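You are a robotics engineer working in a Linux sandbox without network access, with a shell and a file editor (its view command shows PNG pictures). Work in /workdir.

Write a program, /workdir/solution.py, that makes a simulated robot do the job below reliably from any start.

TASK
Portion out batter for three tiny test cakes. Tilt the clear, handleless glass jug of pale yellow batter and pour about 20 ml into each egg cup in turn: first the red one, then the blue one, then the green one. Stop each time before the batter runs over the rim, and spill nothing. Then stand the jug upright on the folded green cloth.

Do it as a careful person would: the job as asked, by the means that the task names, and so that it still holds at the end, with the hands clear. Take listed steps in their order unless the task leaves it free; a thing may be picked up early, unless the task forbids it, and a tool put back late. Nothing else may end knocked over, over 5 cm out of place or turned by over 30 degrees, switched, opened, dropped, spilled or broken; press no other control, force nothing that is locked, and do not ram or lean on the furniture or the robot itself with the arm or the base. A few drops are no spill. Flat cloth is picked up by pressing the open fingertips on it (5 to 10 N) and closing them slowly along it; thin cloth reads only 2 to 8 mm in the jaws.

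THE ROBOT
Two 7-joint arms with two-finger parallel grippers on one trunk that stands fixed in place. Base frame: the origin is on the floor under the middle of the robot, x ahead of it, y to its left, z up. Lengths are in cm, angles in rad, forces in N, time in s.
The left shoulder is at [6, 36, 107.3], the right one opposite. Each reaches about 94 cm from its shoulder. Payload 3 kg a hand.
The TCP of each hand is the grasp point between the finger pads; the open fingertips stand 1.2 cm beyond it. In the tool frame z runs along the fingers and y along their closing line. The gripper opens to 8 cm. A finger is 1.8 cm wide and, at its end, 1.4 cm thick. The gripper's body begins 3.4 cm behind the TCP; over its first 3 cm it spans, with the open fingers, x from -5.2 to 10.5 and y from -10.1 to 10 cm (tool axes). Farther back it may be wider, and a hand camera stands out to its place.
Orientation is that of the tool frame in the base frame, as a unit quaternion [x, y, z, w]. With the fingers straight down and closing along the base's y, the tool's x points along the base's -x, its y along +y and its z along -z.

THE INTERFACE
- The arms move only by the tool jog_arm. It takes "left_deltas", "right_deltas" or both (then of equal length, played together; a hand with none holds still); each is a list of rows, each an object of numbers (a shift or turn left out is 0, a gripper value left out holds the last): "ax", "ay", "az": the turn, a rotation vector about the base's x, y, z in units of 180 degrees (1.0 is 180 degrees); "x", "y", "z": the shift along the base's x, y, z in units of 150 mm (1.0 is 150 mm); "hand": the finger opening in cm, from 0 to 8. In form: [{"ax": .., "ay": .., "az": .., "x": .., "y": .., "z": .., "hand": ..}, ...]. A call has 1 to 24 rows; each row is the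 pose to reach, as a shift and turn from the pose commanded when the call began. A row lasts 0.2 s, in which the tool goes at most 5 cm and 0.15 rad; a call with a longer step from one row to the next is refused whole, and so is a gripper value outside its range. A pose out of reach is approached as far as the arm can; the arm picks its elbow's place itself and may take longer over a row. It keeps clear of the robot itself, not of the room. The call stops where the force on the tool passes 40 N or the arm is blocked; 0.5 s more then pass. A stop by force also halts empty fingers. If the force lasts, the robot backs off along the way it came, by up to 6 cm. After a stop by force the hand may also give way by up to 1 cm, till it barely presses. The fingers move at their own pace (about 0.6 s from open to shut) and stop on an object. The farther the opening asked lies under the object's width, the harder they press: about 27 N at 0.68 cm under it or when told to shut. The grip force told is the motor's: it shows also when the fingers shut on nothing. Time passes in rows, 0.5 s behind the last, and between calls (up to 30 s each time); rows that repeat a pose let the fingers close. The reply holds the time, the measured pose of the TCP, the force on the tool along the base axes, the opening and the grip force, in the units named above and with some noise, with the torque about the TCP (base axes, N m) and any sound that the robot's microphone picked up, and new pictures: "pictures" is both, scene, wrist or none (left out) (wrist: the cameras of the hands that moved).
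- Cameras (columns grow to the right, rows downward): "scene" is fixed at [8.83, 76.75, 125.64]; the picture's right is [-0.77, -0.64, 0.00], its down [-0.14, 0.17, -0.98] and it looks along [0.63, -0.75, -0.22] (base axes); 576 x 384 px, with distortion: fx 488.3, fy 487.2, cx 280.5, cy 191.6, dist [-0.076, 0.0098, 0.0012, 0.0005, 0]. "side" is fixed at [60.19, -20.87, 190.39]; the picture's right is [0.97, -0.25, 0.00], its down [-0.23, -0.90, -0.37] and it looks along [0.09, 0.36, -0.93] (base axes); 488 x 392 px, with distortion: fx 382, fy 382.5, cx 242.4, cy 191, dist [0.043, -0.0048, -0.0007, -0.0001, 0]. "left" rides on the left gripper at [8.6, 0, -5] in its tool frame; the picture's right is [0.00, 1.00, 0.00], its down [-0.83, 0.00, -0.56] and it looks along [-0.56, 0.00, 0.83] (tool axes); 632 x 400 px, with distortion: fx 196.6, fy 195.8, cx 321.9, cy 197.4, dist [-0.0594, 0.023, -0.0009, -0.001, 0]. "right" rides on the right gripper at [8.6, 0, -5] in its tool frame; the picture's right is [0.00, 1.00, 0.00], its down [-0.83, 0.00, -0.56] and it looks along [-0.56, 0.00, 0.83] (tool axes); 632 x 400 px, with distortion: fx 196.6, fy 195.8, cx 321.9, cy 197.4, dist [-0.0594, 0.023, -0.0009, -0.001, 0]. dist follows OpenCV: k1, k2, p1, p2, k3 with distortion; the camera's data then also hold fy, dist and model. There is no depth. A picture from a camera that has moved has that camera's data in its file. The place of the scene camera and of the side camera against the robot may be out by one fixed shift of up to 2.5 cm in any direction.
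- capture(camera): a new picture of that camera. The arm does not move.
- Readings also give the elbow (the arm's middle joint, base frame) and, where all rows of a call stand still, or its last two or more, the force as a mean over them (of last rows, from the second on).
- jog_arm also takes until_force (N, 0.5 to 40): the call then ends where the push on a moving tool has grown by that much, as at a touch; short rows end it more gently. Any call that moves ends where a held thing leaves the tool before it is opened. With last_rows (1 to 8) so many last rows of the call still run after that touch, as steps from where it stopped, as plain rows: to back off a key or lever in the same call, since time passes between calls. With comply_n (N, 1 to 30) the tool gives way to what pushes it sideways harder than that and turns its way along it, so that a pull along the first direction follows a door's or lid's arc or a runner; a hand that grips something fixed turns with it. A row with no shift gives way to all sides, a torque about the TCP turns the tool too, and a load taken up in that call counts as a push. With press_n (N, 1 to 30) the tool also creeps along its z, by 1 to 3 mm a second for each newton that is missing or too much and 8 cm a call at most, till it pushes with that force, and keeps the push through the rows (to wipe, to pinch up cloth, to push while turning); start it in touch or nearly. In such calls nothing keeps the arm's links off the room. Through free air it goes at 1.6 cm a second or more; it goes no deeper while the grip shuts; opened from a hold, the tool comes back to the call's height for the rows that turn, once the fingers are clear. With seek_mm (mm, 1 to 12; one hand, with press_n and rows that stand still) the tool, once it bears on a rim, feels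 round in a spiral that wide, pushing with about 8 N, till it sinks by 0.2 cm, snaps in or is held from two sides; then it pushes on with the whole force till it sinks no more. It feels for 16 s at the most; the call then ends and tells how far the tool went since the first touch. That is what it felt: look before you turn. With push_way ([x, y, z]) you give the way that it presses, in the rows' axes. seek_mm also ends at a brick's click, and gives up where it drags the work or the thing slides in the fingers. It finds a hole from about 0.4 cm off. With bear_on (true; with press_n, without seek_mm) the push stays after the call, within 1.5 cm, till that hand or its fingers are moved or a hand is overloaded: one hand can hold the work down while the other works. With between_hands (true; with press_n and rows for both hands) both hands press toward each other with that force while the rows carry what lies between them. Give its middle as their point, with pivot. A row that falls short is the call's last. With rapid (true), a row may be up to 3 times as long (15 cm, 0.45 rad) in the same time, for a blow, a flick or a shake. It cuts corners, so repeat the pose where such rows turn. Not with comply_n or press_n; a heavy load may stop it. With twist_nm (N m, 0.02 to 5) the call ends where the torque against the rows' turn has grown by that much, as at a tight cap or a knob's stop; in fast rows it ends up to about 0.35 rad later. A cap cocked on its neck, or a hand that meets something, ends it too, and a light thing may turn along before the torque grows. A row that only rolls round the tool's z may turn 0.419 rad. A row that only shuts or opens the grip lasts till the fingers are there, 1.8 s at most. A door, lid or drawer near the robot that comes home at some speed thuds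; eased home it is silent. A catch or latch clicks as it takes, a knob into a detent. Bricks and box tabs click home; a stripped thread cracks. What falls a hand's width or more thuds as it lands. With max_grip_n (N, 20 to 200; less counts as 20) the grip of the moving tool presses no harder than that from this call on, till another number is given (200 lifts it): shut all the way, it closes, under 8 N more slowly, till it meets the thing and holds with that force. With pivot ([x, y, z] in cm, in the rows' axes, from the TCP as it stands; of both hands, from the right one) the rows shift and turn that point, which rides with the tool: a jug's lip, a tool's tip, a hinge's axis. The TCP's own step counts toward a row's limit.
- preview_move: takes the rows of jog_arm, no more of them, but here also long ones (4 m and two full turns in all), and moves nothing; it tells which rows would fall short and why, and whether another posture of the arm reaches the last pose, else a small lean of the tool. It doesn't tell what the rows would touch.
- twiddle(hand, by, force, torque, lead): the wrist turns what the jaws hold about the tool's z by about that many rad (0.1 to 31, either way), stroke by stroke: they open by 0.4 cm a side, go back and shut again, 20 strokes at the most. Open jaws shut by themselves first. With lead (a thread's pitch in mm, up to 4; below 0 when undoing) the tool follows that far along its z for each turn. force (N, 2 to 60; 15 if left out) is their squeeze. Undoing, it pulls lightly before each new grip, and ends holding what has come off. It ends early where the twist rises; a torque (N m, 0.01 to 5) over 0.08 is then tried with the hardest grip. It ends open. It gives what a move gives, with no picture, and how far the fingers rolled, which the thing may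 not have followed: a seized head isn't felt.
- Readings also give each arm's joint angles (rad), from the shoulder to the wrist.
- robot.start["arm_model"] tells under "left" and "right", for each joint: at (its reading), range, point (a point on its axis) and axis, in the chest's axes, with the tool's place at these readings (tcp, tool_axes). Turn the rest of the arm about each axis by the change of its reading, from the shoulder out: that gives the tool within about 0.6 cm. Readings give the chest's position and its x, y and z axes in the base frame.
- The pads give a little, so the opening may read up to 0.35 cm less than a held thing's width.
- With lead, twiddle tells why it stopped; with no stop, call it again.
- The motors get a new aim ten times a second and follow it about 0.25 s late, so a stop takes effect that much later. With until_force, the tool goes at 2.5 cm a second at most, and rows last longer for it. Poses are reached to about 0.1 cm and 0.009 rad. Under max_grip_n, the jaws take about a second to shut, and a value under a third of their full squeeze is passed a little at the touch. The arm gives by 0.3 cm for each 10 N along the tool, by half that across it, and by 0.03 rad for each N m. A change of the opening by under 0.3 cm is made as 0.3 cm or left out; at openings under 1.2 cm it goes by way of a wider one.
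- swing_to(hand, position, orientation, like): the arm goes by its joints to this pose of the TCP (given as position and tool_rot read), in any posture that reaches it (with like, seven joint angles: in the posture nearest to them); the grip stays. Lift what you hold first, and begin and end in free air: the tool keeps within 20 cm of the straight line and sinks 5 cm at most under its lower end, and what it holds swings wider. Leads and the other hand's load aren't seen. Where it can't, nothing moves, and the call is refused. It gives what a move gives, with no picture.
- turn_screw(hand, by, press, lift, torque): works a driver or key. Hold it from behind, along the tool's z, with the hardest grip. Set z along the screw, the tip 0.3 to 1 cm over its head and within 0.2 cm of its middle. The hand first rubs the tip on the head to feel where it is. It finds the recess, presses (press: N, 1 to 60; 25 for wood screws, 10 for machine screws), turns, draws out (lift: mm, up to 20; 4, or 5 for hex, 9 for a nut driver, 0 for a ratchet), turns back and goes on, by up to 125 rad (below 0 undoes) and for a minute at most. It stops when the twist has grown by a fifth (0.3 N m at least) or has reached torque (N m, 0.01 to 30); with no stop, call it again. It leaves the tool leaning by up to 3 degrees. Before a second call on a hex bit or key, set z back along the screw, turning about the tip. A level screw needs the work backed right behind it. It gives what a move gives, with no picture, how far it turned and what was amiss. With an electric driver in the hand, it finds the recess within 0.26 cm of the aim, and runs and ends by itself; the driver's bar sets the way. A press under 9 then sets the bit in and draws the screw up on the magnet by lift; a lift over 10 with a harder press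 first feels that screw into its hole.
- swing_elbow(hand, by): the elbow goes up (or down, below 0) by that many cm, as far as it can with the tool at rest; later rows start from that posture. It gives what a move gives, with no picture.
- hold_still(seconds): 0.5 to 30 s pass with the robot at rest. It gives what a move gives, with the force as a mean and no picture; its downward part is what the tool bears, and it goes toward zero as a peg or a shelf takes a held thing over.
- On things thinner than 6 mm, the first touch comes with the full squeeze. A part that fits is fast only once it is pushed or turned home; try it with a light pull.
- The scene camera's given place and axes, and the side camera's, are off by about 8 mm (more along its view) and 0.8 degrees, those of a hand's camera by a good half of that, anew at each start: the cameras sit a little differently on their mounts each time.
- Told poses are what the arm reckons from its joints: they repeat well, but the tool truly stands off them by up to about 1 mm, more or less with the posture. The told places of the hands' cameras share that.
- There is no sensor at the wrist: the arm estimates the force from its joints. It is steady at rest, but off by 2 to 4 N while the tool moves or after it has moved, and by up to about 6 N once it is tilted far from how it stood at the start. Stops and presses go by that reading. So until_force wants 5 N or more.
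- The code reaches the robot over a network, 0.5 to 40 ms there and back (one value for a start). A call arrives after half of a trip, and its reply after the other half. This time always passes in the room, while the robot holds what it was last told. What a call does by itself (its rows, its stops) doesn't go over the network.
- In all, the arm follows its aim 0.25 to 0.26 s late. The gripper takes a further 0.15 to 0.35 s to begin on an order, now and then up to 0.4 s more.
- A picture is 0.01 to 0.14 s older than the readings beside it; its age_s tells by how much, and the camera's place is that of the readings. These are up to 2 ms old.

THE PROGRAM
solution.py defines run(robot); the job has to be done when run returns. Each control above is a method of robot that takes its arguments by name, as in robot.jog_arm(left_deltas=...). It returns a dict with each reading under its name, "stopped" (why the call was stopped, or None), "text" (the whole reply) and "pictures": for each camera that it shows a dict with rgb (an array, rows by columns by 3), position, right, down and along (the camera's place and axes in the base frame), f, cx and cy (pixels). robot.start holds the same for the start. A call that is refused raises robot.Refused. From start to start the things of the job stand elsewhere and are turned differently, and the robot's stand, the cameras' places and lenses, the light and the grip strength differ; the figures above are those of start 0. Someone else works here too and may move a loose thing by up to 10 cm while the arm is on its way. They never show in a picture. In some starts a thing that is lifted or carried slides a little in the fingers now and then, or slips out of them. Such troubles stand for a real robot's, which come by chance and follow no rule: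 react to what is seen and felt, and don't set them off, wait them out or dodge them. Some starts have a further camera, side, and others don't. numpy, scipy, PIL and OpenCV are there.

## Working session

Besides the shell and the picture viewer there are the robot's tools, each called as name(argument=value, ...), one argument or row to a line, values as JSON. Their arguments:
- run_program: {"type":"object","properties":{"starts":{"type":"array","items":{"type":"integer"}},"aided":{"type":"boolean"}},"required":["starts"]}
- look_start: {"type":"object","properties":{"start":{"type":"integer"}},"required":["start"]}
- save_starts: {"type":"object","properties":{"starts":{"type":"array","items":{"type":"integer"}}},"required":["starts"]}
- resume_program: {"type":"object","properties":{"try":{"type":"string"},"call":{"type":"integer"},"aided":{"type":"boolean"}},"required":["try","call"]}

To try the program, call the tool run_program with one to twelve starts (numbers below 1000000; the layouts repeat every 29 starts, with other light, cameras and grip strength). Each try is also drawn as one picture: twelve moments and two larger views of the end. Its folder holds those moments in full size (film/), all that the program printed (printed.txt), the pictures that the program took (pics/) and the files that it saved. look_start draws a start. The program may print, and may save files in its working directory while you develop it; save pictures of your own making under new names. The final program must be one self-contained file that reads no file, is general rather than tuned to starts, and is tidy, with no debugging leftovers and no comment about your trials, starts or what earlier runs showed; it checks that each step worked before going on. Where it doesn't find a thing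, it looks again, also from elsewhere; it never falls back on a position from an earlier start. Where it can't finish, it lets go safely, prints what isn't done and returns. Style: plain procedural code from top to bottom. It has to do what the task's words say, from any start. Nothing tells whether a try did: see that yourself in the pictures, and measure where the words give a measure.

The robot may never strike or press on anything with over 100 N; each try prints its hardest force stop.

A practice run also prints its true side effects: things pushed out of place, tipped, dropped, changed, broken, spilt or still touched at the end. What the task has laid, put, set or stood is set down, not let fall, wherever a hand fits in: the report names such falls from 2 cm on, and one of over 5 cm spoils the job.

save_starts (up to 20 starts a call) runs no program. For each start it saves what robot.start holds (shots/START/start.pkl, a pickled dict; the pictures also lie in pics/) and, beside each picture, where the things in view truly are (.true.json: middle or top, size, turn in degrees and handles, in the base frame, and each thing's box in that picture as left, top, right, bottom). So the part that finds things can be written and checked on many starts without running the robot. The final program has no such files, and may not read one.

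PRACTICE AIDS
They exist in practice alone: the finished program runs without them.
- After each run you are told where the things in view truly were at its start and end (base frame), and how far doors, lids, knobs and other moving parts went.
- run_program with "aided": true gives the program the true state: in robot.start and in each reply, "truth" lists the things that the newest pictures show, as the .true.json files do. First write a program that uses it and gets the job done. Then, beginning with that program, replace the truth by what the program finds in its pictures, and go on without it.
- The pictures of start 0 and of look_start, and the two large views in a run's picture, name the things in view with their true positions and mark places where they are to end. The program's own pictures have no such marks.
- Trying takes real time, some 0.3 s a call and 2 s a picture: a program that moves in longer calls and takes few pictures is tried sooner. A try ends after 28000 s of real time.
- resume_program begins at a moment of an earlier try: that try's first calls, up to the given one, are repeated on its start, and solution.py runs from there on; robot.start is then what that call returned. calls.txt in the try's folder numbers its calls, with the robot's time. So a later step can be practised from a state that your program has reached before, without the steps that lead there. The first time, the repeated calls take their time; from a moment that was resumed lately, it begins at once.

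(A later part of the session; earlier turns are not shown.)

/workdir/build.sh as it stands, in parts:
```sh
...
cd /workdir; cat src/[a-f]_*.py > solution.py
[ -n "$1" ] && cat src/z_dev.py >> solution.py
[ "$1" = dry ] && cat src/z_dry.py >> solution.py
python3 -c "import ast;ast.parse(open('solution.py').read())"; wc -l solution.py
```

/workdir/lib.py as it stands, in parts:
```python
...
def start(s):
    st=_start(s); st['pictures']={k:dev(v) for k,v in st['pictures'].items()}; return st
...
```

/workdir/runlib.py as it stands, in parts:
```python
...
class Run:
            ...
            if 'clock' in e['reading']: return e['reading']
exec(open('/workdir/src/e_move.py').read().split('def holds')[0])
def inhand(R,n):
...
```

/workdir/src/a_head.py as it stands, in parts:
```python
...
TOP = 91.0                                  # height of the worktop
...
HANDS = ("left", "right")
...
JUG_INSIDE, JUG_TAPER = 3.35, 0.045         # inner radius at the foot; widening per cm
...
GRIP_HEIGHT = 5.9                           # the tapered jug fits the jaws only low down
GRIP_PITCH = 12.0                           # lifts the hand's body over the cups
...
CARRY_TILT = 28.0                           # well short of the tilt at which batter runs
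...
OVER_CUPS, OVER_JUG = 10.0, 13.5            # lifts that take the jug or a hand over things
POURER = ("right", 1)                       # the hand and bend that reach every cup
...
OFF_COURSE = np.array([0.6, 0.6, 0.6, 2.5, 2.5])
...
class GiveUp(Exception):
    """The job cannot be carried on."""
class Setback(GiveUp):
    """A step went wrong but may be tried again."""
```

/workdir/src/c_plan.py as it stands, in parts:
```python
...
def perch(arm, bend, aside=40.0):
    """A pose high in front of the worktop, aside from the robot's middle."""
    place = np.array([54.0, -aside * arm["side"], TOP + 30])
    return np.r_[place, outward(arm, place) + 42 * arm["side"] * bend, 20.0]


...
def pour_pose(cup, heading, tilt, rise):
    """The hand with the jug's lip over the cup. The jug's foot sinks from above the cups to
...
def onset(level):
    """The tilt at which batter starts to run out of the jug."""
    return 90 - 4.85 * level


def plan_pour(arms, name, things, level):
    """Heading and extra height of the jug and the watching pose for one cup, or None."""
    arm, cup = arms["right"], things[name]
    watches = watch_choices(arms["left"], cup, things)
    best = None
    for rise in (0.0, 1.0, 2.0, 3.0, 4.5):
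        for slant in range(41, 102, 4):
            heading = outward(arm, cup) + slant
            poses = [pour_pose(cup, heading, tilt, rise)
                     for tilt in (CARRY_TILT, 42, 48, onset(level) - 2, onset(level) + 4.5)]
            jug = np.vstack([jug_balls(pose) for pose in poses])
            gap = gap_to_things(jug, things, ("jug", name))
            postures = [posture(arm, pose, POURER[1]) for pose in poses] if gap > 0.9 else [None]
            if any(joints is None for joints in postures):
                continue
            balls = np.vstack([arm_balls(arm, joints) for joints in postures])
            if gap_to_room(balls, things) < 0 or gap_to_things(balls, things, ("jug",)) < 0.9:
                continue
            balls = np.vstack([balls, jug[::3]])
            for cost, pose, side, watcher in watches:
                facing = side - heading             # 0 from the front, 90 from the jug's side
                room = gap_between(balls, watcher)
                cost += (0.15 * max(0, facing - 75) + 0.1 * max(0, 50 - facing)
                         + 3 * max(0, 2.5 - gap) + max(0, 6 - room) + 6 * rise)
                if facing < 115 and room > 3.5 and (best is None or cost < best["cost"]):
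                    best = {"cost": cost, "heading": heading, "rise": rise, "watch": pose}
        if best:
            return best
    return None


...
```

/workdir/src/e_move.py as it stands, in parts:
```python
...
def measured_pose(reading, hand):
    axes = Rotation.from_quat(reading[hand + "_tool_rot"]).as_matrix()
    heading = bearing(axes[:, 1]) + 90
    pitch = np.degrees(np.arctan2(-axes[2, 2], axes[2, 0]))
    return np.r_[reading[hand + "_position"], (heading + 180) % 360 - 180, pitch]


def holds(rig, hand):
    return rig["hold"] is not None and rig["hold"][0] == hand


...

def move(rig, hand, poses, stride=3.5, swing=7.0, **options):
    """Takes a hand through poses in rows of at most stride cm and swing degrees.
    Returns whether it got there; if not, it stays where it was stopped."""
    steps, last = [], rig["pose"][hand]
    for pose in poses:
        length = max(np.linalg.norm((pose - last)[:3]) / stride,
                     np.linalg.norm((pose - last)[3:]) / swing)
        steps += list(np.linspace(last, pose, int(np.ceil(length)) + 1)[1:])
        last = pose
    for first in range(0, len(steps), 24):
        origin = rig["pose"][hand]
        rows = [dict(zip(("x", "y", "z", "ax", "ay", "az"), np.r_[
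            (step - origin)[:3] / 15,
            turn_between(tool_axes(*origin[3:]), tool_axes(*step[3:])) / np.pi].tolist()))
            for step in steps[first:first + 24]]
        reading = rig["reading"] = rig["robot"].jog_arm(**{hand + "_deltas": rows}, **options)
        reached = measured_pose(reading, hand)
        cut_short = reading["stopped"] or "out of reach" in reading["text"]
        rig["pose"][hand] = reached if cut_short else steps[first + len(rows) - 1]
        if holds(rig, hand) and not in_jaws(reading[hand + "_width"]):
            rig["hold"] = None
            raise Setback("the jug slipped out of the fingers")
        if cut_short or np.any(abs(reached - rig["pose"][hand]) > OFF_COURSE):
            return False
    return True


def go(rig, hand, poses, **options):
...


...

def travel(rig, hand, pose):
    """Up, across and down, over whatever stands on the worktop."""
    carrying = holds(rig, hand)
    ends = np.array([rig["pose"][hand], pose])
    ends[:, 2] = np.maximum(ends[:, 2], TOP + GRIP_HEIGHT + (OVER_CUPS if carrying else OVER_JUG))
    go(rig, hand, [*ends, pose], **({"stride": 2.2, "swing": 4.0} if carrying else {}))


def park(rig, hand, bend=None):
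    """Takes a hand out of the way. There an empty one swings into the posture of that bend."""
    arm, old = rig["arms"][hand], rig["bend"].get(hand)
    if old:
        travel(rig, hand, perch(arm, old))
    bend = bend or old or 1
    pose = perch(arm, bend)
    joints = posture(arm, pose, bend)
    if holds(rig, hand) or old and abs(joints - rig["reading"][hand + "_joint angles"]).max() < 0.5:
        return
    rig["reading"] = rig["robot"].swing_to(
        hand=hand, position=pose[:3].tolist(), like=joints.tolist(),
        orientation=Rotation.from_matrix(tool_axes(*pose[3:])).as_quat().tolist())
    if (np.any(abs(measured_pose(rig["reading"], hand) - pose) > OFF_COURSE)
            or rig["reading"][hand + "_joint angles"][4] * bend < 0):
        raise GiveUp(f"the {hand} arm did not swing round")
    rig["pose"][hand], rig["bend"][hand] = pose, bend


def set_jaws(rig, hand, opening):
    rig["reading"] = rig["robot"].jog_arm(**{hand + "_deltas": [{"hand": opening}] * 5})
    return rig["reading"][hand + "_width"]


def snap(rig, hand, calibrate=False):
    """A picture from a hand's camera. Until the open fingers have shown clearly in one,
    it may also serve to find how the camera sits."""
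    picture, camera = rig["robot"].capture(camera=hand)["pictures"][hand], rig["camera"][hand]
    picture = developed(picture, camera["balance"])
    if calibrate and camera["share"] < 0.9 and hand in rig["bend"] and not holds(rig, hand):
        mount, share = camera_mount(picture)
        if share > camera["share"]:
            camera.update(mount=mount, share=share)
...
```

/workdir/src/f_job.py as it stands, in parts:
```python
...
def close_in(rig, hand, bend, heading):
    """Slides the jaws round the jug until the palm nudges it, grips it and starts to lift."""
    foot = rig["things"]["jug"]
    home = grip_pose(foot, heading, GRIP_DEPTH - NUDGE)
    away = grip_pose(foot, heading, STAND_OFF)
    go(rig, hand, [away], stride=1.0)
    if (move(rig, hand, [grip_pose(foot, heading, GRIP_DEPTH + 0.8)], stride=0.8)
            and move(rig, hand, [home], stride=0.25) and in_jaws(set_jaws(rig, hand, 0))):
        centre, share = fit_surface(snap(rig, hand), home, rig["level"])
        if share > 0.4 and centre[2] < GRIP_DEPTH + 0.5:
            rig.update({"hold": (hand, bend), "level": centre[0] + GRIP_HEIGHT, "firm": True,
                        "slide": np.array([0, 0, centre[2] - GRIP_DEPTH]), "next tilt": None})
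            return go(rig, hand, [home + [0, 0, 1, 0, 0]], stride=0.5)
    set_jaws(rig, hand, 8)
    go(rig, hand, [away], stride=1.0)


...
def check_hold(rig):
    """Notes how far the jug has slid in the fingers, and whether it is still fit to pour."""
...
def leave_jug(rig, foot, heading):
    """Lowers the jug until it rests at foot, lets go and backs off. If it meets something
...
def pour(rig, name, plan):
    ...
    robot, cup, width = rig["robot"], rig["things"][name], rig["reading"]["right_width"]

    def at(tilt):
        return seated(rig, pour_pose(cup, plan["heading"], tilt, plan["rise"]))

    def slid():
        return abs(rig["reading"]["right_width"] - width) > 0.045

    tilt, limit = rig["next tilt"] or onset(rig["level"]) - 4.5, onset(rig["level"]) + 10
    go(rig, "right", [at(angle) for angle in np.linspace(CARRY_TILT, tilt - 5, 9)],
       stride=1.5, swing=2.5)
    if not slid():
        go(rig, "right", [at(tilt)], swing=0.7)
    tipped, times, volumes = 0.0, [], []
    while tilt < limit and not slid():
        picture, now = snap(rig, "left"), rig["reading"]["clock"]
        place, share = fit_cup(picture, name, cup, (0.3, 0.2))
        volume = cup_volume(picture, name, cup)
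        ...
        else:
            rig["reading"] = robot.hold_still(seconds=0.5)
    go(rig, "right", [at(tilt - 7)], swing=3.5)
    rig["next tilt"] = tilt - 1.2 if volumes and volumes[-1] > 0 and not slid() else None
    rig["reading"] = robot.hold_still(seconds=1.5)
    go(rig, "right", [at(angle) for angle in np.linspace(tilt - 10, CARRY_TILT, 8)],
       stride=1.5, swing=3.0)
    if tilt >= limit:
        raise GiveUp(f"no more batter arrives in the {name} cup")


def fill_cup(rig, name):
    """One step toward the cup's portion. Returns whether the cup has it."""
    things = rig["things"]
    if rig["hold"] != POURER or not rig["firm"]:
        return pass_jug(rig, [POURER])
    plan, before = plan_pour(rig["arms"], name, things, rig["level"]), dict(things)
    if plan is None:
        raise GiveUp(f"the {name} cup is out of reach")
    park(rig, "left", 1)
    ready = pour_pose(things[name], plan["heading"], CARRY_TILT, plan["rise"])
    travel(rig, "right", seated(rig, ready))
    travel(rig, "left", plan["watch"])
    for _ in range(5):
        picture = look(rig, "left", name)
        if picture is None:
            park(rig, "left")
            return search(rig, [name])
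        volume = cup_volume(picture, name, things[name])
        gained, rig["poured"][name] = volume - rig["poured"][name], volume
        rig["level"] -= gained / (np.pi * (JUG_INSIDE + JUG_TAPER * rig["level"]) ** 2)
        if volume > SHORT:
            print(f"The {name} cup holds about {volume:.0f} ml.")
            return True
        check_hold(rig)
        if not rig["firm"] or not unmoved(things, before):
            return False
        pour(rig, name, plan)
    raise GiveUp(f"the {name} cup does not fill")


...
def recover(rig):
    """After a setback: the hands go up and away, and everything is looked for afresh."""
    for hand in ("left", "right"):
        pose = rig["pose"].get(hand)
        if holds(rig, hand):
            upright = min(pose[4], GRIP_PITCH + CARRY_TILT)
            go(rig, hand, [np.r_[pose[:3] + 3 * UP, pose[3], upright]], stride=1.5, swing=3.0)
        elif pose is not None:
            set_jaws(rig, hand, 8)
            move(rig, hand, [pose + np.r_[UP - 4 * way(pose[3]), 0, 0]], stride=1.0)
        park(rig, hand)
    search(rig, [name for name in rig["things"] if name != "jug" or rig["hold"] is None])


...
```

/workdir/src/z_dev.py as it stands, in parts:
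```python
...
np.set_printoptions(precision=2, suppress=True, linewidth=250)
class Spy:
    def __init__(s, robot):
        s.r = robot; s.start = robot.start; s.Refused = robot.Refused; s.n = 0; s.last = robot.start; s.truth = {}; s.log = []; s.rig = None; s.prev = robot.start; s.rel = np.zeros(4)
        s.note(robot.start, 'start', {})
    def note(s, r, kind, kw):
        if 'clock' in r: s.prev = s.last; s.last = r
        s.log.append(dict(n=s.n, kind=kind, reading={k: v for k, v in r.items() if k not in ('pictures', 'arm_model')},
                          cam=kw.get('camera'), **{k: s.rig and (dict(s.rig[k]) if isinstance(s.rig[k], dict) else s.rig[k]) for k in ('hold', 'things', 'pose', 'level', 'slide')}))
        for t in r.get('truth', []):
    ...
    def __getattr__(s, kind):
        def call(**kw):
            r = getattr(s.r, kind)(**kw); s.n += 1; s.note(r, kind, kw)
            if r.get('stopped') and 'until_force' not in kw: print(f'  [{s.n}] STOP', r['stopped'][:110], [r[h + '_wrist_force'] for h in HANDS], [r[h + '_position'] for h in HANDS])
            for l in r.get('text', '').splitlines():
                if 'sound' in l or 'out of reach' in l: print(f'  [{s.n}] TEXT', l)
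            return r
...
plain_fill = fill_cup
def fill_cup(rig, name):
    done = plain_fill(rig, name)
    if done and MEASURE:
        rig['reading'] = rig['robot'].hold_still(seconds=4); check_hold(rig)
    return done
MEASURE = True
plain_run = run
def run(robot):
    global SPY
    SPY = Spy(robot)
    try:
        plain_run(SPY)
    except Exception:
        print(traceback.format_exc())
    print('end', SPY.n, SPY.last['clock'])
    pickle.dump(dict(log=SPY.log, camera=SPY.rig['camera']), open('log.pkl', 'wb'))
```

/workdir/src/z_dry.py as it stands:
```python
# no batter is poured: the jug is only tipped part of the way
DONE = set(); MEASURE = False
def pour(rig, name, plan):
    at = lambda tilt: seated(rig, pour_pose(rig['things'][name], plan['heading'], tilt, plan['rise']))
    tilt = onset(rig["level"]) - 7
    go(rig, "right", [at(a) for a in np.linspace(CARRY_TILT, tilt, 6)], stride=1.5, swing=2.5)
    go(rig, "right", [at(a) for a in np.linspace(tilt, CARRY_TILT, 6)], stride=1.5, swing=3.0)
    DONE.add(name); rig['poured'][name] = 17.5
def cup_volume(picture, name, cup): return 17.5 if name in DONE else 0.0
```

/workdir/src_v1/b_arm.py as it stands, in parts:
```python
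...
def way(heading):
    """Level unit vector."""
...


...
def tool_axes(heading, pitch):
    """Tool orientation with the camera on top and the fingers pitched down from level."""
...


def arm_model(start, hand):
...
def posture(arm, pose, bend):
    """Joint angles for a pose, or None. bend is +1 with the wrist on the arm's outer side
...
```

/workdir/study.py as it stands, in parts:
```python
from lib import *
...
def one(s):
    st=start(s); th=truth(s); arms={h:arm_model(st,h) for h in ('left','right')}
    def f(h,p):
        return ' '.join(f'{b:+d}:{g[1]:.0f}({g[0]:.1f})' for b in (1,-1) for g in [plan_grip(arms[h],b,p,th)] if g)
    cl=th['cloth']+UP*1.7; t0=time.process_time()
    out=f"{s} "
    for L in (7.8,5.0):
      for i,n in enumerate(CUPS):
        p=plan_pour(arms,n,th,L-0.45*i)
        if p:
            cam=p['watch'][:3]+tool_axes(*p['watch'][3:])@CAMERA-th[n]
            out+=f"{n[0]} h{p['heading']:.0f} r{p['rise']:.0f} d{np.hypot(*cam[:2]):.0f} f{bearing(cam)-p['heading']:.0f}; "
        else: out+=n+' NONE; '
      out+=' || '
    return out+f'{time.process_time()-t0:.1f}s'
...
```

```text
[18] t=26.1 fit_surface [ 0.93 -0.08  0.9 ] 0.78 level 6.95 slide [-0.12 -0.08 -0.05] true [-0.01  0.01 -0.05]
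[21] t=31.9 look ('left', 'red') True [64.33 -5.59] err [ 0.13 -0.09]
The red cup holds about 18 ml.
[21] t=31.9 plan_pour blue c45 h61 r4.5 [ 75.26  -9.48  98.33 -65.    24.  ]
[25] t=43.3 look ('left', 'blue') True [ 75.9  -21.07] err [-0.   -0.07]
[26] t=43.3 fit_surface [ 0.95 -0.06  0.88] 0.82 level 6.95 slide [-0.1  -0.06 -0.07] true [-0.    0.07  0.  ]
[29] t=48.9 look ('left', 'blue') True [ 75.89 -21.06] err [-0.01 -0.06]
The blue cup holds about 18 ml.
[29] t=48.9 plan_pour green c16 h48 r0.0 [ 68.43 -18.   101.33 -75.    24.  ]
[33] t=61.1 look ('left', 'green') True [ 71.79 -29.72] err [0.09 0.08]
[34] t=61.1 fit_surface [ 0.93 -0.04  0.88] 0.68 level 6.95 slide [-0.13 -0.04 -0.07] true [ 0.06 -0.02  0.03]
[34] t=61.1 plan_pour green c15 h50 r0.0 [ 72.3  -17.8   98.33 -65.    24.  ]
[38] t=72.7 look ('left', 'green') True [ 71.78 -29.77] err [0.08 0.03]
[39] t=72.7 fit_surface [ 0.95 -0.04  0.87] 0.87 level 6.95 slide [-0.11 -0.04 -0.08] true [ 0.03 -0.02  0.01]
[42] t=78.2 look ('left', 'green') True [ 71.76 -29.78] err [0.06 0.02]
The green cup holds about 18 ml.
[46] t=90.4 fit_surface [ 0.97 -0.08  0.98] 0.92 level 6.95 slide [-0.08 -0.08  0.03] true [ 0.04 -0.04 -0.02]
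[47] t=90.4 look ('left', 'cloth') True [74.41 26.65] err [-0.19  0.35]
  T[52] jug [74.4 26.6 98.6] -171.0 0 t 100.7
[52] t=100.7 leave_jug [74.41 26.65 92.7 ] 78 None
[54] t=102.4 look ('right', 'jug') True [74.34 26.82] err [-0.06  0.22]
The jug stands on the cloth.
end 55 106.7

start 24: the program ran to its end; ended at 132 s after 71 calls; force stops 0; side effects: none; picture: runs/015_start24/film.png
truly, at the start (base frame, cm): jug of waffle batter middle [66.0, 6.0, 97.0], turned 162.0 degrees; egg cup middle [63.7, -8.8, 93.1], turned -118.0 degrees; egg cup middle [76.8, -13.8, 93.1], turned 103.0 degrees; egg cup middle [61.8, -19.3, 93.1], turned -15.0 degrees; folded cleaning cloth middle [69.6, 39.5, 91.8], turned 100.0 degrees
truly, at the end (base frame, cm): jug of waffle batter middle [69.2, 38.6, 98.6], turned 137.0 degrees; egg cup middle [63.7, -8.8, 93.1], turned -118.0 degrees; egg cup middle [76.8, -13.8, 93.1], turned 103.0 degrees; egg cup middle [61.8, -19.3, 93.1], turned -15.0 degrees; folded cleaning cloth middle [69.6, 39.5, 91.8], turned 100.0 degrees; hob power key middle [59.4, -48.0, 91.6], slid to -0.0 (shut 0.0, open 0.2); hob minus key middle [59.4, -52.0, 91.6], slid to -0.0 (shut 0.0, open 0.2); hob plus key middle [59.4, -56.0, 91.6], slid to -0.0 (shut 0.0, open 0.2); air fryer timer dial middle [78.3, 64.5, 112.9], turned to 0.0 degrees (shut 0.0, open 270.0); air fryer temperature dial middle [78.3, 73.5, 112.9], turned to 0.0 degrees (shut 0.0, open 270.0); pepper jar middle [90.5, 36.5, 96.5], turned -70.0 degrees; paprika jar middle [90.0, 47.5, 96.5], turned -70.0 degrees; marjoram jar middle [91.5, 42.0, 96.5], turned -70.0 degrees
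truly, parts that move: air fryer timer dial turns from 0 (shut) to 270 (open) degrees: 0 at the start, 0 to 0 on the way, 0 at the end; air fryer temperature dial turns from 0 (shut) to 270 (open) degrees: 0 at the start, 0 to 0 on the way, 0 at the end; hob power key slides from 0 (shut) to 2 (open) mm: -0 at the start, -0 to -0 on the way, -0 at the end; hob minus key slides from 0 (shut) to 2 (open) mm: -0 at the start, -0 to -0 on the way, -0 at the end; hob plus key slides from 0 (shut) to 2 (open) mm: -0 at the start, -0 to -0 on the way, -0 at the end; hob one zone key slides from 0 (shut) to 2 (open) mm: -0 at the start, -0 to -0 on the way, -0 at the end; hob two zone key slides from 0 (shut) to 2 (open) mm: -0 at the start, -0 to -0 on the way, -0 at the end; hob three zone key slides from 0 (shut) to 2 (open) mm: -0 at the start, -0 to -0 on the way, -0 at the end
 [65.9  6.3 97. ] 163.0 0 t 14.9
[13] t=16.8 fit_surface [-0.15 -0.02  0.74] 0.82 level 5.67 slide [ 0.08 -0.02 -0.21] true 
  T[14] in hand [ 0.12  0.04  0.81 -0.05] w 7.8 yaw 16
[14] t=17.8 take_jug ('right', 1) ('right', 1) [ 66.15   5.56  97.9  111.01  12.  ] w 7.8 f 38.9
[14] t=17.8 plan_pour red c21 h126 r0.0 [ 58.29   1.04  98.33 -60.    24.  ]
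[17] t=25.2 camera_mount [ 0.33  0.19 -0.38  0.72 -0.08  0.26] 1.00
[17] t=25.2 look ('left', 'red') True [63.83 -8.78] err [0.13 0.02]
[18] t=25.2 fit_surface [-0.15  0.03  0.64] 0.63 level 5.75 slide [ 0.    0.03 -0.31] true [-0.03 -0.04 -0.18]
[21] t=31.9 look ('left', 'red') True [63.83 -8.78] err [0.13 0.02]
The red cup holds about 18 ml.
[21] t=31.9 plan_pour blue c15 h70 r0.0 [ 73.8   -2.48  98.33 -75.    24.  ]
[25] t=43.9 look ('left', 'blue') True [ 76.91 -13.97] err [ 0.11 -0.17]
[26] t=43.9 fit_surface [-0.2  -0.01  0.65] 0.88 level 5.75 slide [-0.05 -0.01 -0.3 ] true [-0.01 -0.05 -0.23]
[29] t=50.4 look ('left', 'blue') True [ 76.89 -13.99] err [ 0.09 -0.19]
The blue cup holds about 18 ml.
[29] t=50.4 plan_pour green c17 h70 r0.0 [ 62.38  -7.31  98.33 -65.    24.  ]
[33] t=61.6 look ('left', 'green') True [ 61.78 -19.38] err [-0.02 -0.08]
[34] t=61.6 fit_surface [-0.18  0.04  0.7 ] 0.73 level 5.75 slide [-0.03  0.04 -0.25] true [ 0.01 -0.05 -0.15]
[37] t=68.1 look ('left', 'green') True [ 61.78 -19.38] err [-0.02 -0.08]
The green cup holds about 18 ml.
[40] t=78.6 fit_surface [-0.25 -0.05  0.78] 0.83 level 5.75 slide [-0.1  -0.05 -0.17] true [ 0.    0.02 -0.15]
[41] t=78.6 look ('left', None) True 
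  T[46] jug [66.8 16.7 97. ] 119.0 0 t 88.2
[46] t=88.2 leave_jug [66.78 16.62 91.  ] 67 None
[50] t=100.6 look ('left', 'jug') True [66.93 16.8 ] err [0.13 0.1 ]
[52] t=102.6 look ('left', 'jug') True [67.04 16.68] err [ 0.24 -0.02]
  T[55] jug [67.2 16.8 97. ] 116.0 0 t 107.4
[57] t=109.3 fit_surface [-0.16  0.01  0.77] 0.93 level 5.63 slide [ 0.11  0.01 -0.18] true 
  T[58] in hand [ 0.05  0.07  0.79 -0.08] w 7.8 yaw 21
[58] t=110.2 take_jug ('left', -1) ('left', -1) [66.58 16.48 97.9  23.31 12.  ] w 7.8 f 39.1
[61] t=116.7 fit_surface [-0.13  0.06  0.73] 0.87 level 5.74 slide [ 0.02  0.06 -0.22] true [-0.01  0.01 -0.17]
[62] t=116.7 look ('right', 'cloth') True [69.19 38.61] err [-0.41 -0.89]
  T[67] jug [69.2 38.6 98.6] 137.0 0 t 126.1
[67] t=126.1 leave_jug [69.19 38.61 92.7 ] 44 None
[69] t=127.8 look ('left', 'jug') True [69.15 38.65] err [-0.05  0.05]
The jug stands on the cloth.
end 71 131.9

start 25: the program ran to its end; ended at 166 s after 91 calls; force stops 0; side effects: none; picture: runs/015_start25/film.png
truly, at the start (base frame, cm): jug of waffle batter middle [69.4, 8.3, 97.0], turned 142.0 degrees; egg cup middle [67.5, -3.3, 93.1], turned -114.0 degrees; egg cup middle [80.8, -20.4, 93.1], turned 78.0 degrees; egg cup middle [66.6, -25.7, 93.1], turned 7.0 degrees; folded cleaning cloth middle [69.5, 35.5, 91.8], turned 149.0 degrees; hob power key middle [64.4, -53.0, 91.6], slid to -0.0 (shut 0.0, open 0.2); hob minus key middle [64.4, -57.0, 91.6], slid to -0.0 (shut 0.0, open 0.2)
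truly, at the end (base frame, cm): jug of waffle batter middle [69.5, 35.6, 98.6], turned -169.0 degrees; egg cup middle [67.5, -3.3, 93.1], turned -114.0 degrees; egg cup middle [80.8, -20.4, 93.1], turned 78.0 degrees; egg cup middle [66.6, -25.7, 93.1], turned 7.0 degrees; folded cleaning cloth middle [69.5, 35.5, 91.8], turned 149.0 degrees; hob power key middle [64.4, -53.0, 91.6], slid to -0.0 (shut 0.0, open 0.2); hob minus key middle [64.4, -57.0, 91.6], slid to -0.0 (shut 0.0, open 0.2); air fryer timer dial middle [83.3, 59.5, 112.9], turned to 0.0 degrees (shut 0.0, open 270.0); air fryer temperature dial middle [83.3, 68.5, 112.9], turned to 0.0 degrees (shut 0.0, open 270.0)
truly, parts that move: hob power key slides from 0 (shut) to 2 (open) mm: -0 at the start, -0 to -0 on the way, -0 at the end; hob minus key slides from 0 (shut) to 2 (open) mm: -0 at the start, -0 to -0 on the way, -0 at the end; hob plus key slides from 0 (shut) to 2 (open) mm: -0 at the start, -0 to -0 on the way, -0 at the end; hob one zone key slides from 0 (shut) to 2 (open) mm: -0 at the start, -0 to -0 on the way, -0 at the end; hob two zone key slides from 0 (shut) to 2 (open) mm: -0 at the start, -0 to -0 on the way, -0 at the end; air fryer timer dial turns from 0 (shut) to 270 (open) degrees: 0 at the start, 0 to 0 on the way, 0 at the end; air fryer temperature dial turns from 0 (shut) to 270 (open) degrees: 0 at the start, 0 to 0 on the way, 0 at the end; top tableware drawer slides from 0 (shut) to 450 (open) mm: 0 at the start, 0 to 0 on the way, 0 at the end
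33] t=49.6 fit_surface [ 0.52 -0.03  0.71] 0.92 level 6.27 slide [ 0.15 -0.03 -0.24] true 
  T[34] in hand [ 0.12  0.01  0.7  -0.08] w 7.82 yaw 18
[34] t=50.6 take_jug ('right', 1) ('right', 1) [79.74 13.78 97.9  75.12 12.  ] w 7.82 f 38.7
[34] t=50.6 plan_pour red c14 h77 r0.0 [ 61.5    6.75  98.33 -60.    24.  ]
[37] t=58.9 look ('left', 'red') True [67.36 -3.33] err [-0.14 -0.03]
[38] t=58.9 fit_surface [ 0.41 -0.01  0.68] 0.77 level 6.42 slide [-0.1  -0.01 -0.27] true [-0.02  0.03 -0.29]
[41] t=64.4 look ('left', 'red') True [67.36 -3.35] err [-0.14 -0.05]
The red cup holds about 18 ml.
[41] t=64.4 plan_pour blue c14 h65 r0.0 [ 77.52  -8.95  98.33 -75.    24.  ]
[45] t=76.1 look ('left', 'blue') True [ 80.73 -20.63] err [-0.07 -0.23]
[46] t=76.1 fit_surface [0.45 0.04 0.63] 0.87 level 6.42 slide [-0.07  0.04 -0.32] true [-0.    0.04 -0.28]
[49] t=81.6 look ('left', 'blue') True [ 80.74 -20.63] err [-0.06 -0.23]
The blue cup holds about 18 ml.
[49] t=81.6 plan_pour green c13 h59 r0.0 [ 63.21 -14.2   98.33 -75.    24.  ]
[53] t=93.7 look ('left', 'green') True [ 66.2 -25.4] err [-0.4  0.3]
[54] t=93.7 fit_surface [0.48 0.02 0.64] 0.85 level 6.42 slide [-0.04  0.02 -0.31] true [-0.02 -0.03 -0.23]
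[57] t=99.1 look ('left', 'green') True [ 66.21 -25.44] err [-0.39  0.26]
The green cup holds about 18 ml.
  T[59] in hand [-0.12  0.08  0.61  1.99] w 7.82 yaw 18
[60] t=110.1 fit_surface [ 0.24 -0.06  0.71] 0.83 level 6.42 slide [-0.28 -0.06 -0.24] true [-0.22  0.08 -0.34]
[61] t=110.1 look ('left', None) True 
  T[66] jug [80.2 13.7 97. ] 164.0 0 t 120.7
[66] t=120.7 leave_jug [80.21 14.   91.  ] 75 None
[70] t=133.5 look ('left', 'jug') True [80.27 13.76] err [0.07 0.06]
[72] t=136.4 look ('left', 'jug') True [80.3 13.7] err [0.1 0. ]
  T[75] jug [80.7 13.9 97. ] 165.0 0 t 140.7
[77] t=142.6 fit_surface [ 0.51 -0.05  0.83] 0.97 level 6.31 slide [ 0.1  -0.05 -0.12] true 
  T[78] in hand [ 0.13 -0.03  0.94 -0.02] w 7.73 yaw 11
[78] t=143.6 take_jug ('left', -1) ('left', -1) [79.81 13.62 97.9   9.5  12.  ] w 7.73 f 38.7
  T[79] in hand [ 0.07 -0.07  1.21  0.82] w 7.58 yaw 7
[81] t=150.1 fit_surface [ 0.51 -0.09  1.1 ] 0.93 level 6.41 slide [-0.   -0.09  0.15] true [-0.03 -0.04  0.22]
[82] t=150.1 look ('right', 'cloth') True [69.23 35.4 ] err [-0.27 -0.1 ]
  T[87] jug [69.5 35.6 98.6] -169.0 0 t 159.7
[87] t=159.7 leave_jug [69.23 35.4  92.7 ] 40 None
[89] t=161.4 look ('left', 'jug') True [69.42 35.71] err [-0.08  0.11]
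The jug stands on the cloth.
end 91 165.6
```

```bash
cd /workdir && sed -n 6,22p runs/015_start11/printed.txt | cut -c1-170; tail -4 runs/015_start11/calls.txt | cut -c1-300; cat > t18.py <<'E'
exec(open('runlib.py').read())
R=Run('015_start11')
for e in R.L[13:28]+R.L[60:]:
    r=e['reading']
    if 'clock' in r: print(e['n'],e['kind'],r['clock'],r['right_width'],r['right_grip_force'],r['right_wrist_force'],measured_pose(r,'right'),'|',measured_pose(r,'left'),np.array(r['left_joint angles']),r['stopped'])
E
python3 t18.py
```

```text
[2] t=0.0 search {'red': [58.4, -12.7], 'blue': [75.3, -19.0], 'green': [61.8, -24.2], 'jug': [59.6, 13.2], 'cloth': [76.5, 27.2]}
[6] t=9.2 camera_mount [ 0.33 -0.24  0.24 -0.33 -1.15 -0.02] 1.00
[6] t=9.2 look ('right', 'jug') True [59.97 13.14] err [0.07 0.14]
[8] t=11.1 look ('right', 'jug') True [59.99 13.2 ] err [0.09 0.2 ]
  T[11] jug [60.1 13.6 97. ] -175.0 0 t 15.4
[13] t=17.3 fit_surface [ 0.88 -0.04  0.99] 0.95 level 6.64 slide [ 0.14 -0.04  0.04] true 
  T[14] in hand [ 0.1  -0.04  0.91 -0.03] w 7.62 yaw 7
[14] t=18.5 take_jug ('right', 1) ('right', 1) [59.81 12.73 97.9  68.52 12.  ] w 7.62 f 41.0
[14] t=18.5 plan_pour red c17 h69 r0.0 [ 52.52  -2.52  98.33 -60.    24.  ]
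  T[15] in hand [-4.9  -0.08  2.45 -9.21] w 7.96 yaw 34
[17] t=27.7 camera_mount [ 0.32 -0.21  0.14  0.05 -0.65  0.67] 1.00
[17] t=27.7 look ('left', 'red') True [ 58.91 -12.78] err [0.11 0.02]
[18] t=27.7 fit_surface [-3.53 -0.1   1.43] 0.53 level 6.78 slide [-4.41 -0.1   0.48] true [-5.01 -0.06  1.5 ]
  T[20] in hand [-4.89 -0.12  2.46  9.83] w 7.96 yaw 35
[21] t=36.1 fit_surface [-4.2  -0.04  2.34] 0.73 level 6.78 slide [-5.08 -0.04  1.39] true [-4.99 -0.12  1.51]
[22] t=36.1 look ('left', None) True 
  T[26] in hand [-5.37 -0.35  3.26 -0.12] w 7.99 yaw 3
67 124.2 s jog_arm
68 125.9 s jog_arm
69 128.0 s jog_arm
70 132.1 s jog_arm
14 jog_arm 18.5 7.62 41.0 [-1.3, -2.1, -7.5] [59.8  12.74 97.9  68.56 12.03] | [ 54.02  40.   121.05 -37.26  19.99] [-0.21 -0.54 -0.07  2.53  1.44  0.84  1.31] None
15 jog_arm 23.7 7.96 40.9 [-0.9, -0.8, -7.8] [ 56.03 -18.88 107.07  69.03  40.21] | [ 54.02  40.   121.05 -37.26  19.99] [-0.21 -0.54 -0.07  2.53  1.44  0.84  1.31] None
16 jog_arm 27.7 7.96 41.1 [-1.1, -1.6, -7.9] [ 56.01 -18.87 107.09  69.03  40.21] | [ 52.53  -2.52  98.41 -59.9   24.  ] [0.17 0.17 0.49 2.27 2.41 0.48 0.43] None
19 jog_arm 33.0 7.96 41.2 [0.3, -2.2, -7.6] [ 56.04 -18.89 107.07  69.03  40.21] | [ 54.03  40.01 120.99 -37.48  19.96] [-0.23 -0.54 -0.06  2.53  1.44  0.85  1.3 ] None
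20 jog_arm 36.1 7.96 41.2 [-1.0, -3.9, -5.2] [ 67.     6.56 111.3   91.82  12.17] | [ 54.03  40.   120.97 -37.48  19.96] [-0.23 -0.54 -0.06  2.53  1.44  0.85  1.3 ] None
23 jog_arm 37.7 7.96 41.2 [0.4, -2.2, -5.4] [ 66.94   5.65 107.96  91.85  11.82] | [ 54.03  40.02 120.97 -37.48  19.96] [-0.23 -0.54 -0.06  2.53  1.44  0.85  1.3 ] None
24 jog_arm 40.9 7.96 40.9 [0.4, -1.4, -4.2] [ 67.02   5.72 102.37  91.83  11.93] | [ 54.03  40.03 120.97 -37.48  19.96] [-0.23 -0.54 -0.06  2.53  1.44  0.85  1.3 ] stopped in row 14 (right hand): the force on the tool changed by as much as was asked; the commanded pose now lies on the row's line, as far along as the tool got
25 jog_arm 42.1 7.96 40.8 [0.4, -1.4, -4.9] [ 66.98   5.66 102.35  91.9   11.88] | [ 54.03  40.02 120.97 -37.48  19.96] [-0.23 -0.54 -0.06  2.53  1.44  0.85  1.3 ] stopped in row 3 (right hand): the force on the tool changed by as much as was asked; the commanded pose now lies on the row's line, as far along as the tool got
26 jog_arm 43.6 7.99 0.0 [-0.3, -2.7, -2.0] [ 66.97   5.64 102.36  92.02  11.88] | [ 54.02  40.02 120.98 -37.48  19.96] [-0.23 -0.54 -0.06  2.53  1.44  0.85  1.3 ] None
27 jog_arm 45.9 7.99 0.2 [0.5, -0.7, -3.2] [ 67.18  -0.18 102.36  91.73  11.93] | [ 54.02  40.01 120.98 -37.48  19.96] [-0.23 -0.54 -0.06  2.53  1.44  0.85  1.3 ] None
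61 jog_arm 114.2 7.51 41.3 [-1.3, -1.0, -7.7] [ 58.6  -29.95 107.02  56.6   40.18] | [ 54.04  40.03 121.03 -37.49  20.2 ] [-0.26 -0.54 -0.03  2.53  1.44  0.86  1.31] None
62 jog_arm 118.3 7.51 40.4 [0.5, -2.5, -6.9] [ 66.96   7.05 106.88  91.9   12.11] | [ 54.03  40.02 121.04 -37.34  20.2 ] [-0.26 -0.54 -0.03  2.53  1.44  0.86  1.31] None
65 jog_arm 119.6 7.51 41.0 [-0.2, -2.4, -7.5] [ 66.96   7.11 102.96  91.9   12.11] | [ 54.04  40.03 121.03 -37.34  20.2 ] [-0.26 -0.54 -0.03  2.53  1.44  0.86  1.31] None
66 jog_arm 123.0 7.48 39.3 [-0.6, -3.0, -7.0] [66.98  7.1  97.1  91.96 12.06] | [ 54.05  40.03 121.02 -37.34  20.2 ] [-0.26 -0.54 -0.03  2.53  1.44  0.86  1.31] stopped in row 14 (right hand): the force on the tool changed by as much as was asked; the commanded pose now lies on the row's line, as far along as the tool got
67 jog_arm 124.2 7.48 39.9 [0.2, -3.1, -6.5] [66.97  7.06 97.06 91.92 11.66] | [ 54.05  40.03 121.02 -37.34  20.2 ] [-0.26 -0.54 -0.03  2.53  1.44  0.86  1.31] stopped in row 3 (right hand): the force on the tool changed by as much as was asked; the commanded pose now lies on the row's line, as far along as the tool got
68 jog_arm 125.9 7.99 0.1 [0.3, -4.6, -3.0] [66.96  7.04 97.11 91.95 12.17] | [ 54.04  40.02 121.03 -37.34  20.2 ] [-0.26 -0.54 -0.03  2.53  1.44  0.86  1.31] None
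69 jog_arm 128.0 7.99 0.1 [0.5, -2.5, -3.6] [67.12  1.27 97.06 91.84 12.29] | [ 54.04  40.03 121.03 -37.34  20.2 ] [-0.26 -0.54 -0.03  2.53  1.44  0.86  1.31] None
70 jog_arm 132.1 7.99 0.1 [-0.7, -0.1, -2.6] [ 53.96 -39.99 120.95  36.96  20.63] | [ 54.06  40.05 121.02 -37.49  20.2 ] [-0.26 -0.54 -0.03  2.53  1.44  0.86  1.31] None
```

View /workdir/runs/015_start11/film.png

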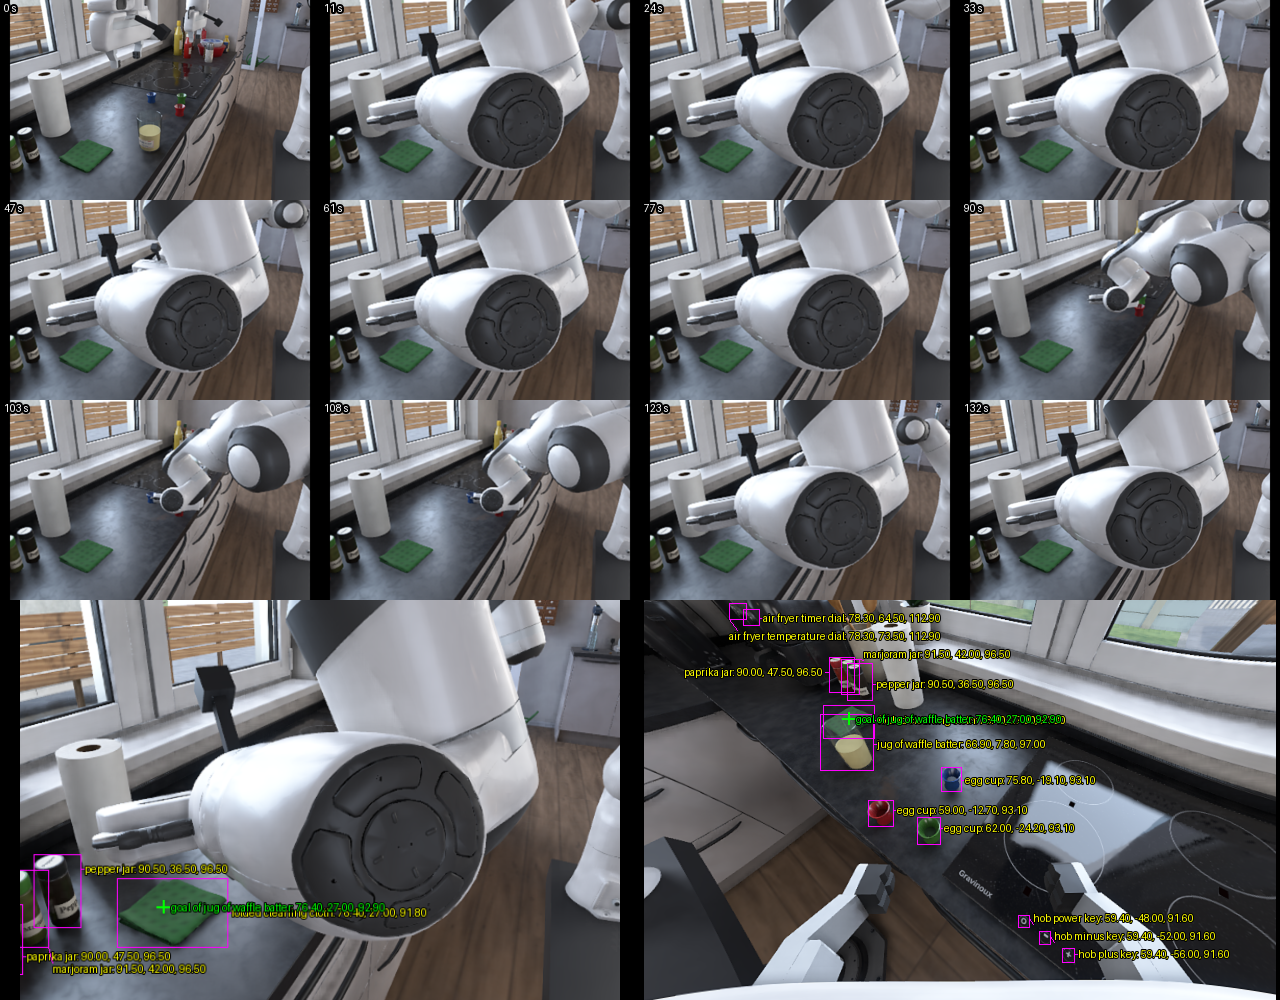

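```bash
cd /workdir && python3 - <<'E'
def sub(f,a,b,cnt=1):
    s=open(f).read(); assert a in s,(f,a); open(f,'w').write(s.replace(a,b,cnt))
f='src/e_move.py'
s=open(f).read()
a=s.index('def travel'); b=s.index('def set_jaws')
s=s[:a]+'''def travel(rig, hand, pose):
    """Up, across and down, over whatever stands on the worktop."""
    carrying = holds(rig, hand)
    lift = OVER_CUPS - rig["slide"][0] if carrying else OVER_JUG
    ends = np.array([rig["pose"][hand], pose])
    ends[:, 2] = np.maximum(ends[:, 2], TOP + GRIP_HEIGHT + lift)
    go(rig, hand, [*ends, pose], **({"stride": 2.2, "swing": 4.0} if carrying else {}))


def swing(rig, hand, bend):
    """Swings an empty hand into the posture of a bend, at the first perch that allows it."""
    arm = rig["arms"][hand]
    for aside, rise in ((40, 0), (32, 0), (40, 8), (24, 8), (48, 4)):
        pose = perch(arm, bend, aside) + [0, 0, rise, 0, 0]
        try:
            rig["reading"] = rig["robot"].swing_to(
                hand=hand, position=pose[:3].tolist(), like=posture(arm, pose, bend).tolist(),
                orientation=Rotation.from_matrix(tool_axes(*pose[3:])).as_quat().tolist())
        except rig["robot"].Refused:
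            continue
        if (np.all(abs(measured_pose(rig["reading"], hand) - pose) < OFF_COURSE)
                and rig["reading"][hand + "_joint angles"][4] * bend > 0):
            rig["pose"][hand], rig["bend"][hand] = pose, bend
            return
    raise GiveUp(f"the {hand} arm did not swing round")


def park(rig, hand, bend=None):
    """Takes a hand out of the way. There an empty one takes up the posture of that bend."""
    arm, old = rig["arms"][hand], rig["bend"].get(hand)
    if old:
        travel(rig, hand, perch(arm, old))
    bend = bend or old or 1
    joints = posture(arm, perch(arm, bend), bend)
    if not holds(rig, hand) and abs(joints - rig["reading"][hand + "_joint angles"]).max() > 0.5:
        swing(rig, hand, bend)
        travel(rig, hand, perch(arm, bend))


'''+s[b:]
s=s.replace('stride=3.5, swing=7.0','stride=3.5, sweep=7.0').replace('stride cm and swing degrees','stride cm and sweep degrees').replace('[3:]) / swing)','[3:]) / sweep)').replace('"swing": 4.0','"sweep": 4.0')
open(f,'w').write(s)
f='src/f_job.py'
s=open(f).read().replace('swing=','sweep='); open(f,'w').write(s)
s=open('src/z_dry.py').read().replace('swing=','sweep='); open('src/z_dry.py','w').write(s)
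sub(f,'grips it and starts to lift."""','grips it and lifts it."""')
sub(f,'''            return go(rig, hand, [home + [0, 0, 1, 0, 0]], stride=0.5)
''','''            go(rig, hand, [home + [0, 0, OVER_CUPS, 0, 0]], stride=0.8)
            check_hold(rig)
            if not rig["firm"]:
                leave_jug(rig, foot, heading)
            return
''')
sub(f,'''        return abs(rig["reading"]["right_width"] - width) > 0.045
''','''        return rig["reading"]["right_width"] > width + 0.06     # the jug widens upward
''')
sub(f,'''    tilt, limit = rig["next tilt"] or onset(rig["level"]) - 4.5, onset(rig["level"]) + 10
''','''    tilt, limit = rig["next tilt"] or onset(rig["level"]) - 4.5, onset(rig["level"]) + 10
''')
sub(f,'raise GiveUp(f"no more batter arrives','raise Setback(f"no more batter arrives')
sub(f,'''    plan, before = plan_pour(rig["arms"], name, things, rig["level"]), dict(things)
''','''    tilt = max(onset(rig["level"]), rig["next tilt"] or 0)
    plan, before = plan_pour(rig["arms"], name, things, tilt), dict(things)
''')
sub(f,'''            upright = min(pose[4], GRIP_PITCH + CARRY_TILT)
''','''            rig["firm"], upright = False, min(pose[4], GRIP_PITCH + CARRY_TILT)
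''')
f='src/c_plan.py'
sub(f,'''def plan_pour(arms, name, things, level):
    """Heading and extra height of the jug and the watching pose for one cup, or None."""''','''def plan_pour(arms, name, things, tilt):
    """Heading and extra height of the jug and the watching pose for one cup, or None.
    The batter is expected to start running at tilt."""''')
sub(f,'''            poses = [pour_pose(cup, heading, tilt, rise)
                     for tilt in (CARRY_TILT, 42, 48, onset(level) - 2, onset(level) + 4.5)]
''','''            poses = [pour_pose(cup, heading, angle, rise)
                     for angle in (CARRY_TILT, 42, 48, tilt - 2, tilt + 4.5)]
''')
sub(f,'''            balls = np.vstack([balls, jug[::3]])
''','''            balls = np.vstack([balls, jug[::3]])
            tight = posture(arm, pour_pose(cup, heading, tilt + 9, rise), POURER[1]) is None
''')
sub(f,'max(0, 6 - room) + 6 * rise)','max(0, 6 - room) + 3 * tight)')
sub('study.py','L-0.45*i','onset(L-0.45*i)')
f='src/z_dev.py'
sub(f,"class Spy:","""import builtins
LINES = []
def print(*a):
    line = ' '.join(map(str, a)); LINES.append(line)
    open('dev.txt', 'a').write(line + '\\n')
class Spy:""")
sub(f,"    pickle.dump(dict(log","""    builtins.print('\\n'.join(l[:150] for l in LINES if l.startswith(('The', 'Try', 'Stop', 'Trace', 'JUG')) or any(k in l for k in ('MOVED', 'STOP', 'TEXT', 'REFUSED'))))
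    pickle.dump(dict(log""")
sub(f,"            r = getattr(s.r, kind)(**kw); s.n += 1;","""            try: r = getattr(s.r, kind)(**kw)
            except s.Refused as e:
                print(f'  [{s.n}] REFUSED', kind, e); raise
            s.n += 1;""")
sub(f,"""    done = plain_fill(rig, name)
    if done and MEASURE:
        rig['reading'] = rig['robot'].hold_still(seconds=4); check_hold(rig)
""","""    done = plain_fill(rig, name)
    if done and MEASURE:
        rig['reading'] = rig['robot'].hold_still(seconds=4); check_hold(rig)
        print(f"JUG {name} cup {rig['poured'][name]:.1f} jug {(SPY.first[name][0] - SPY.surface[0]) * np.pi * (JUG_INSIDE + JUG_TAPER * (rig['level'] + .2)) ** 2:.1f} w {SPY.first[name][1]} {SPY.last['right_width']} pours {SPY.pours[name]}")
""")
sub(f,"MEASURE = True\n","""MEASURE = True
plain_surface, plain_pour = fit_surface, pour
def fit_surface(*a):
    out = plain_surface(*a); SPY.surface = out[0]; return out
def pour(rig, name, plan):
    SPY.first.setdefault(name, (SPY.surface[0], SPY.last['right_width'])); SPY.pours[name] = SPY.pours.get(name, 0) + 1
    return plain_pour(rig, name, plan)
""")
sub(f,"s.rel = np.zeros(4)","s.rel = np.zeros(4); s.first = {}; s.pours = {}; s.surface = None")
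E
cat > t19.py <<'E'
from lib import *
for s in (0,11):
  st=start(s)
  for h in HANDS:
    arm=arm_model(st,h)
    for b in (1,-1):
        print(h,b,[posture(arm,perch(arm,b,a)+[0,0,r,0,0],b) is not None for a,r in ((40, 0), (32, 0), (40, 8), (24, 8), (48, 4))], abs(posture(arm,perch(arm,b),b)-st[h+'_joint angles']).max())
E
python3 t19.py; ./build.sh dev
```

```text
left 1 [True, True, True, True, True] 1.4003352303074073
left -1 [True, True, True, True, True] 1.5985803280381528
right 1 [True, True, True, True, True] 1.414695150096448
right -1 [True, True, True, True, True] 1.5594569761226387
left 1 [True, True, True, True, True] 1.4411520191086586
left -1 [True, True, True, True, True] 1.5026474699140235
right 1 [True, True, True, True, True] 1.4357016849274873
right -1 [True, True, True, True, True] 1.5104609656847292
1105 solution.py
```

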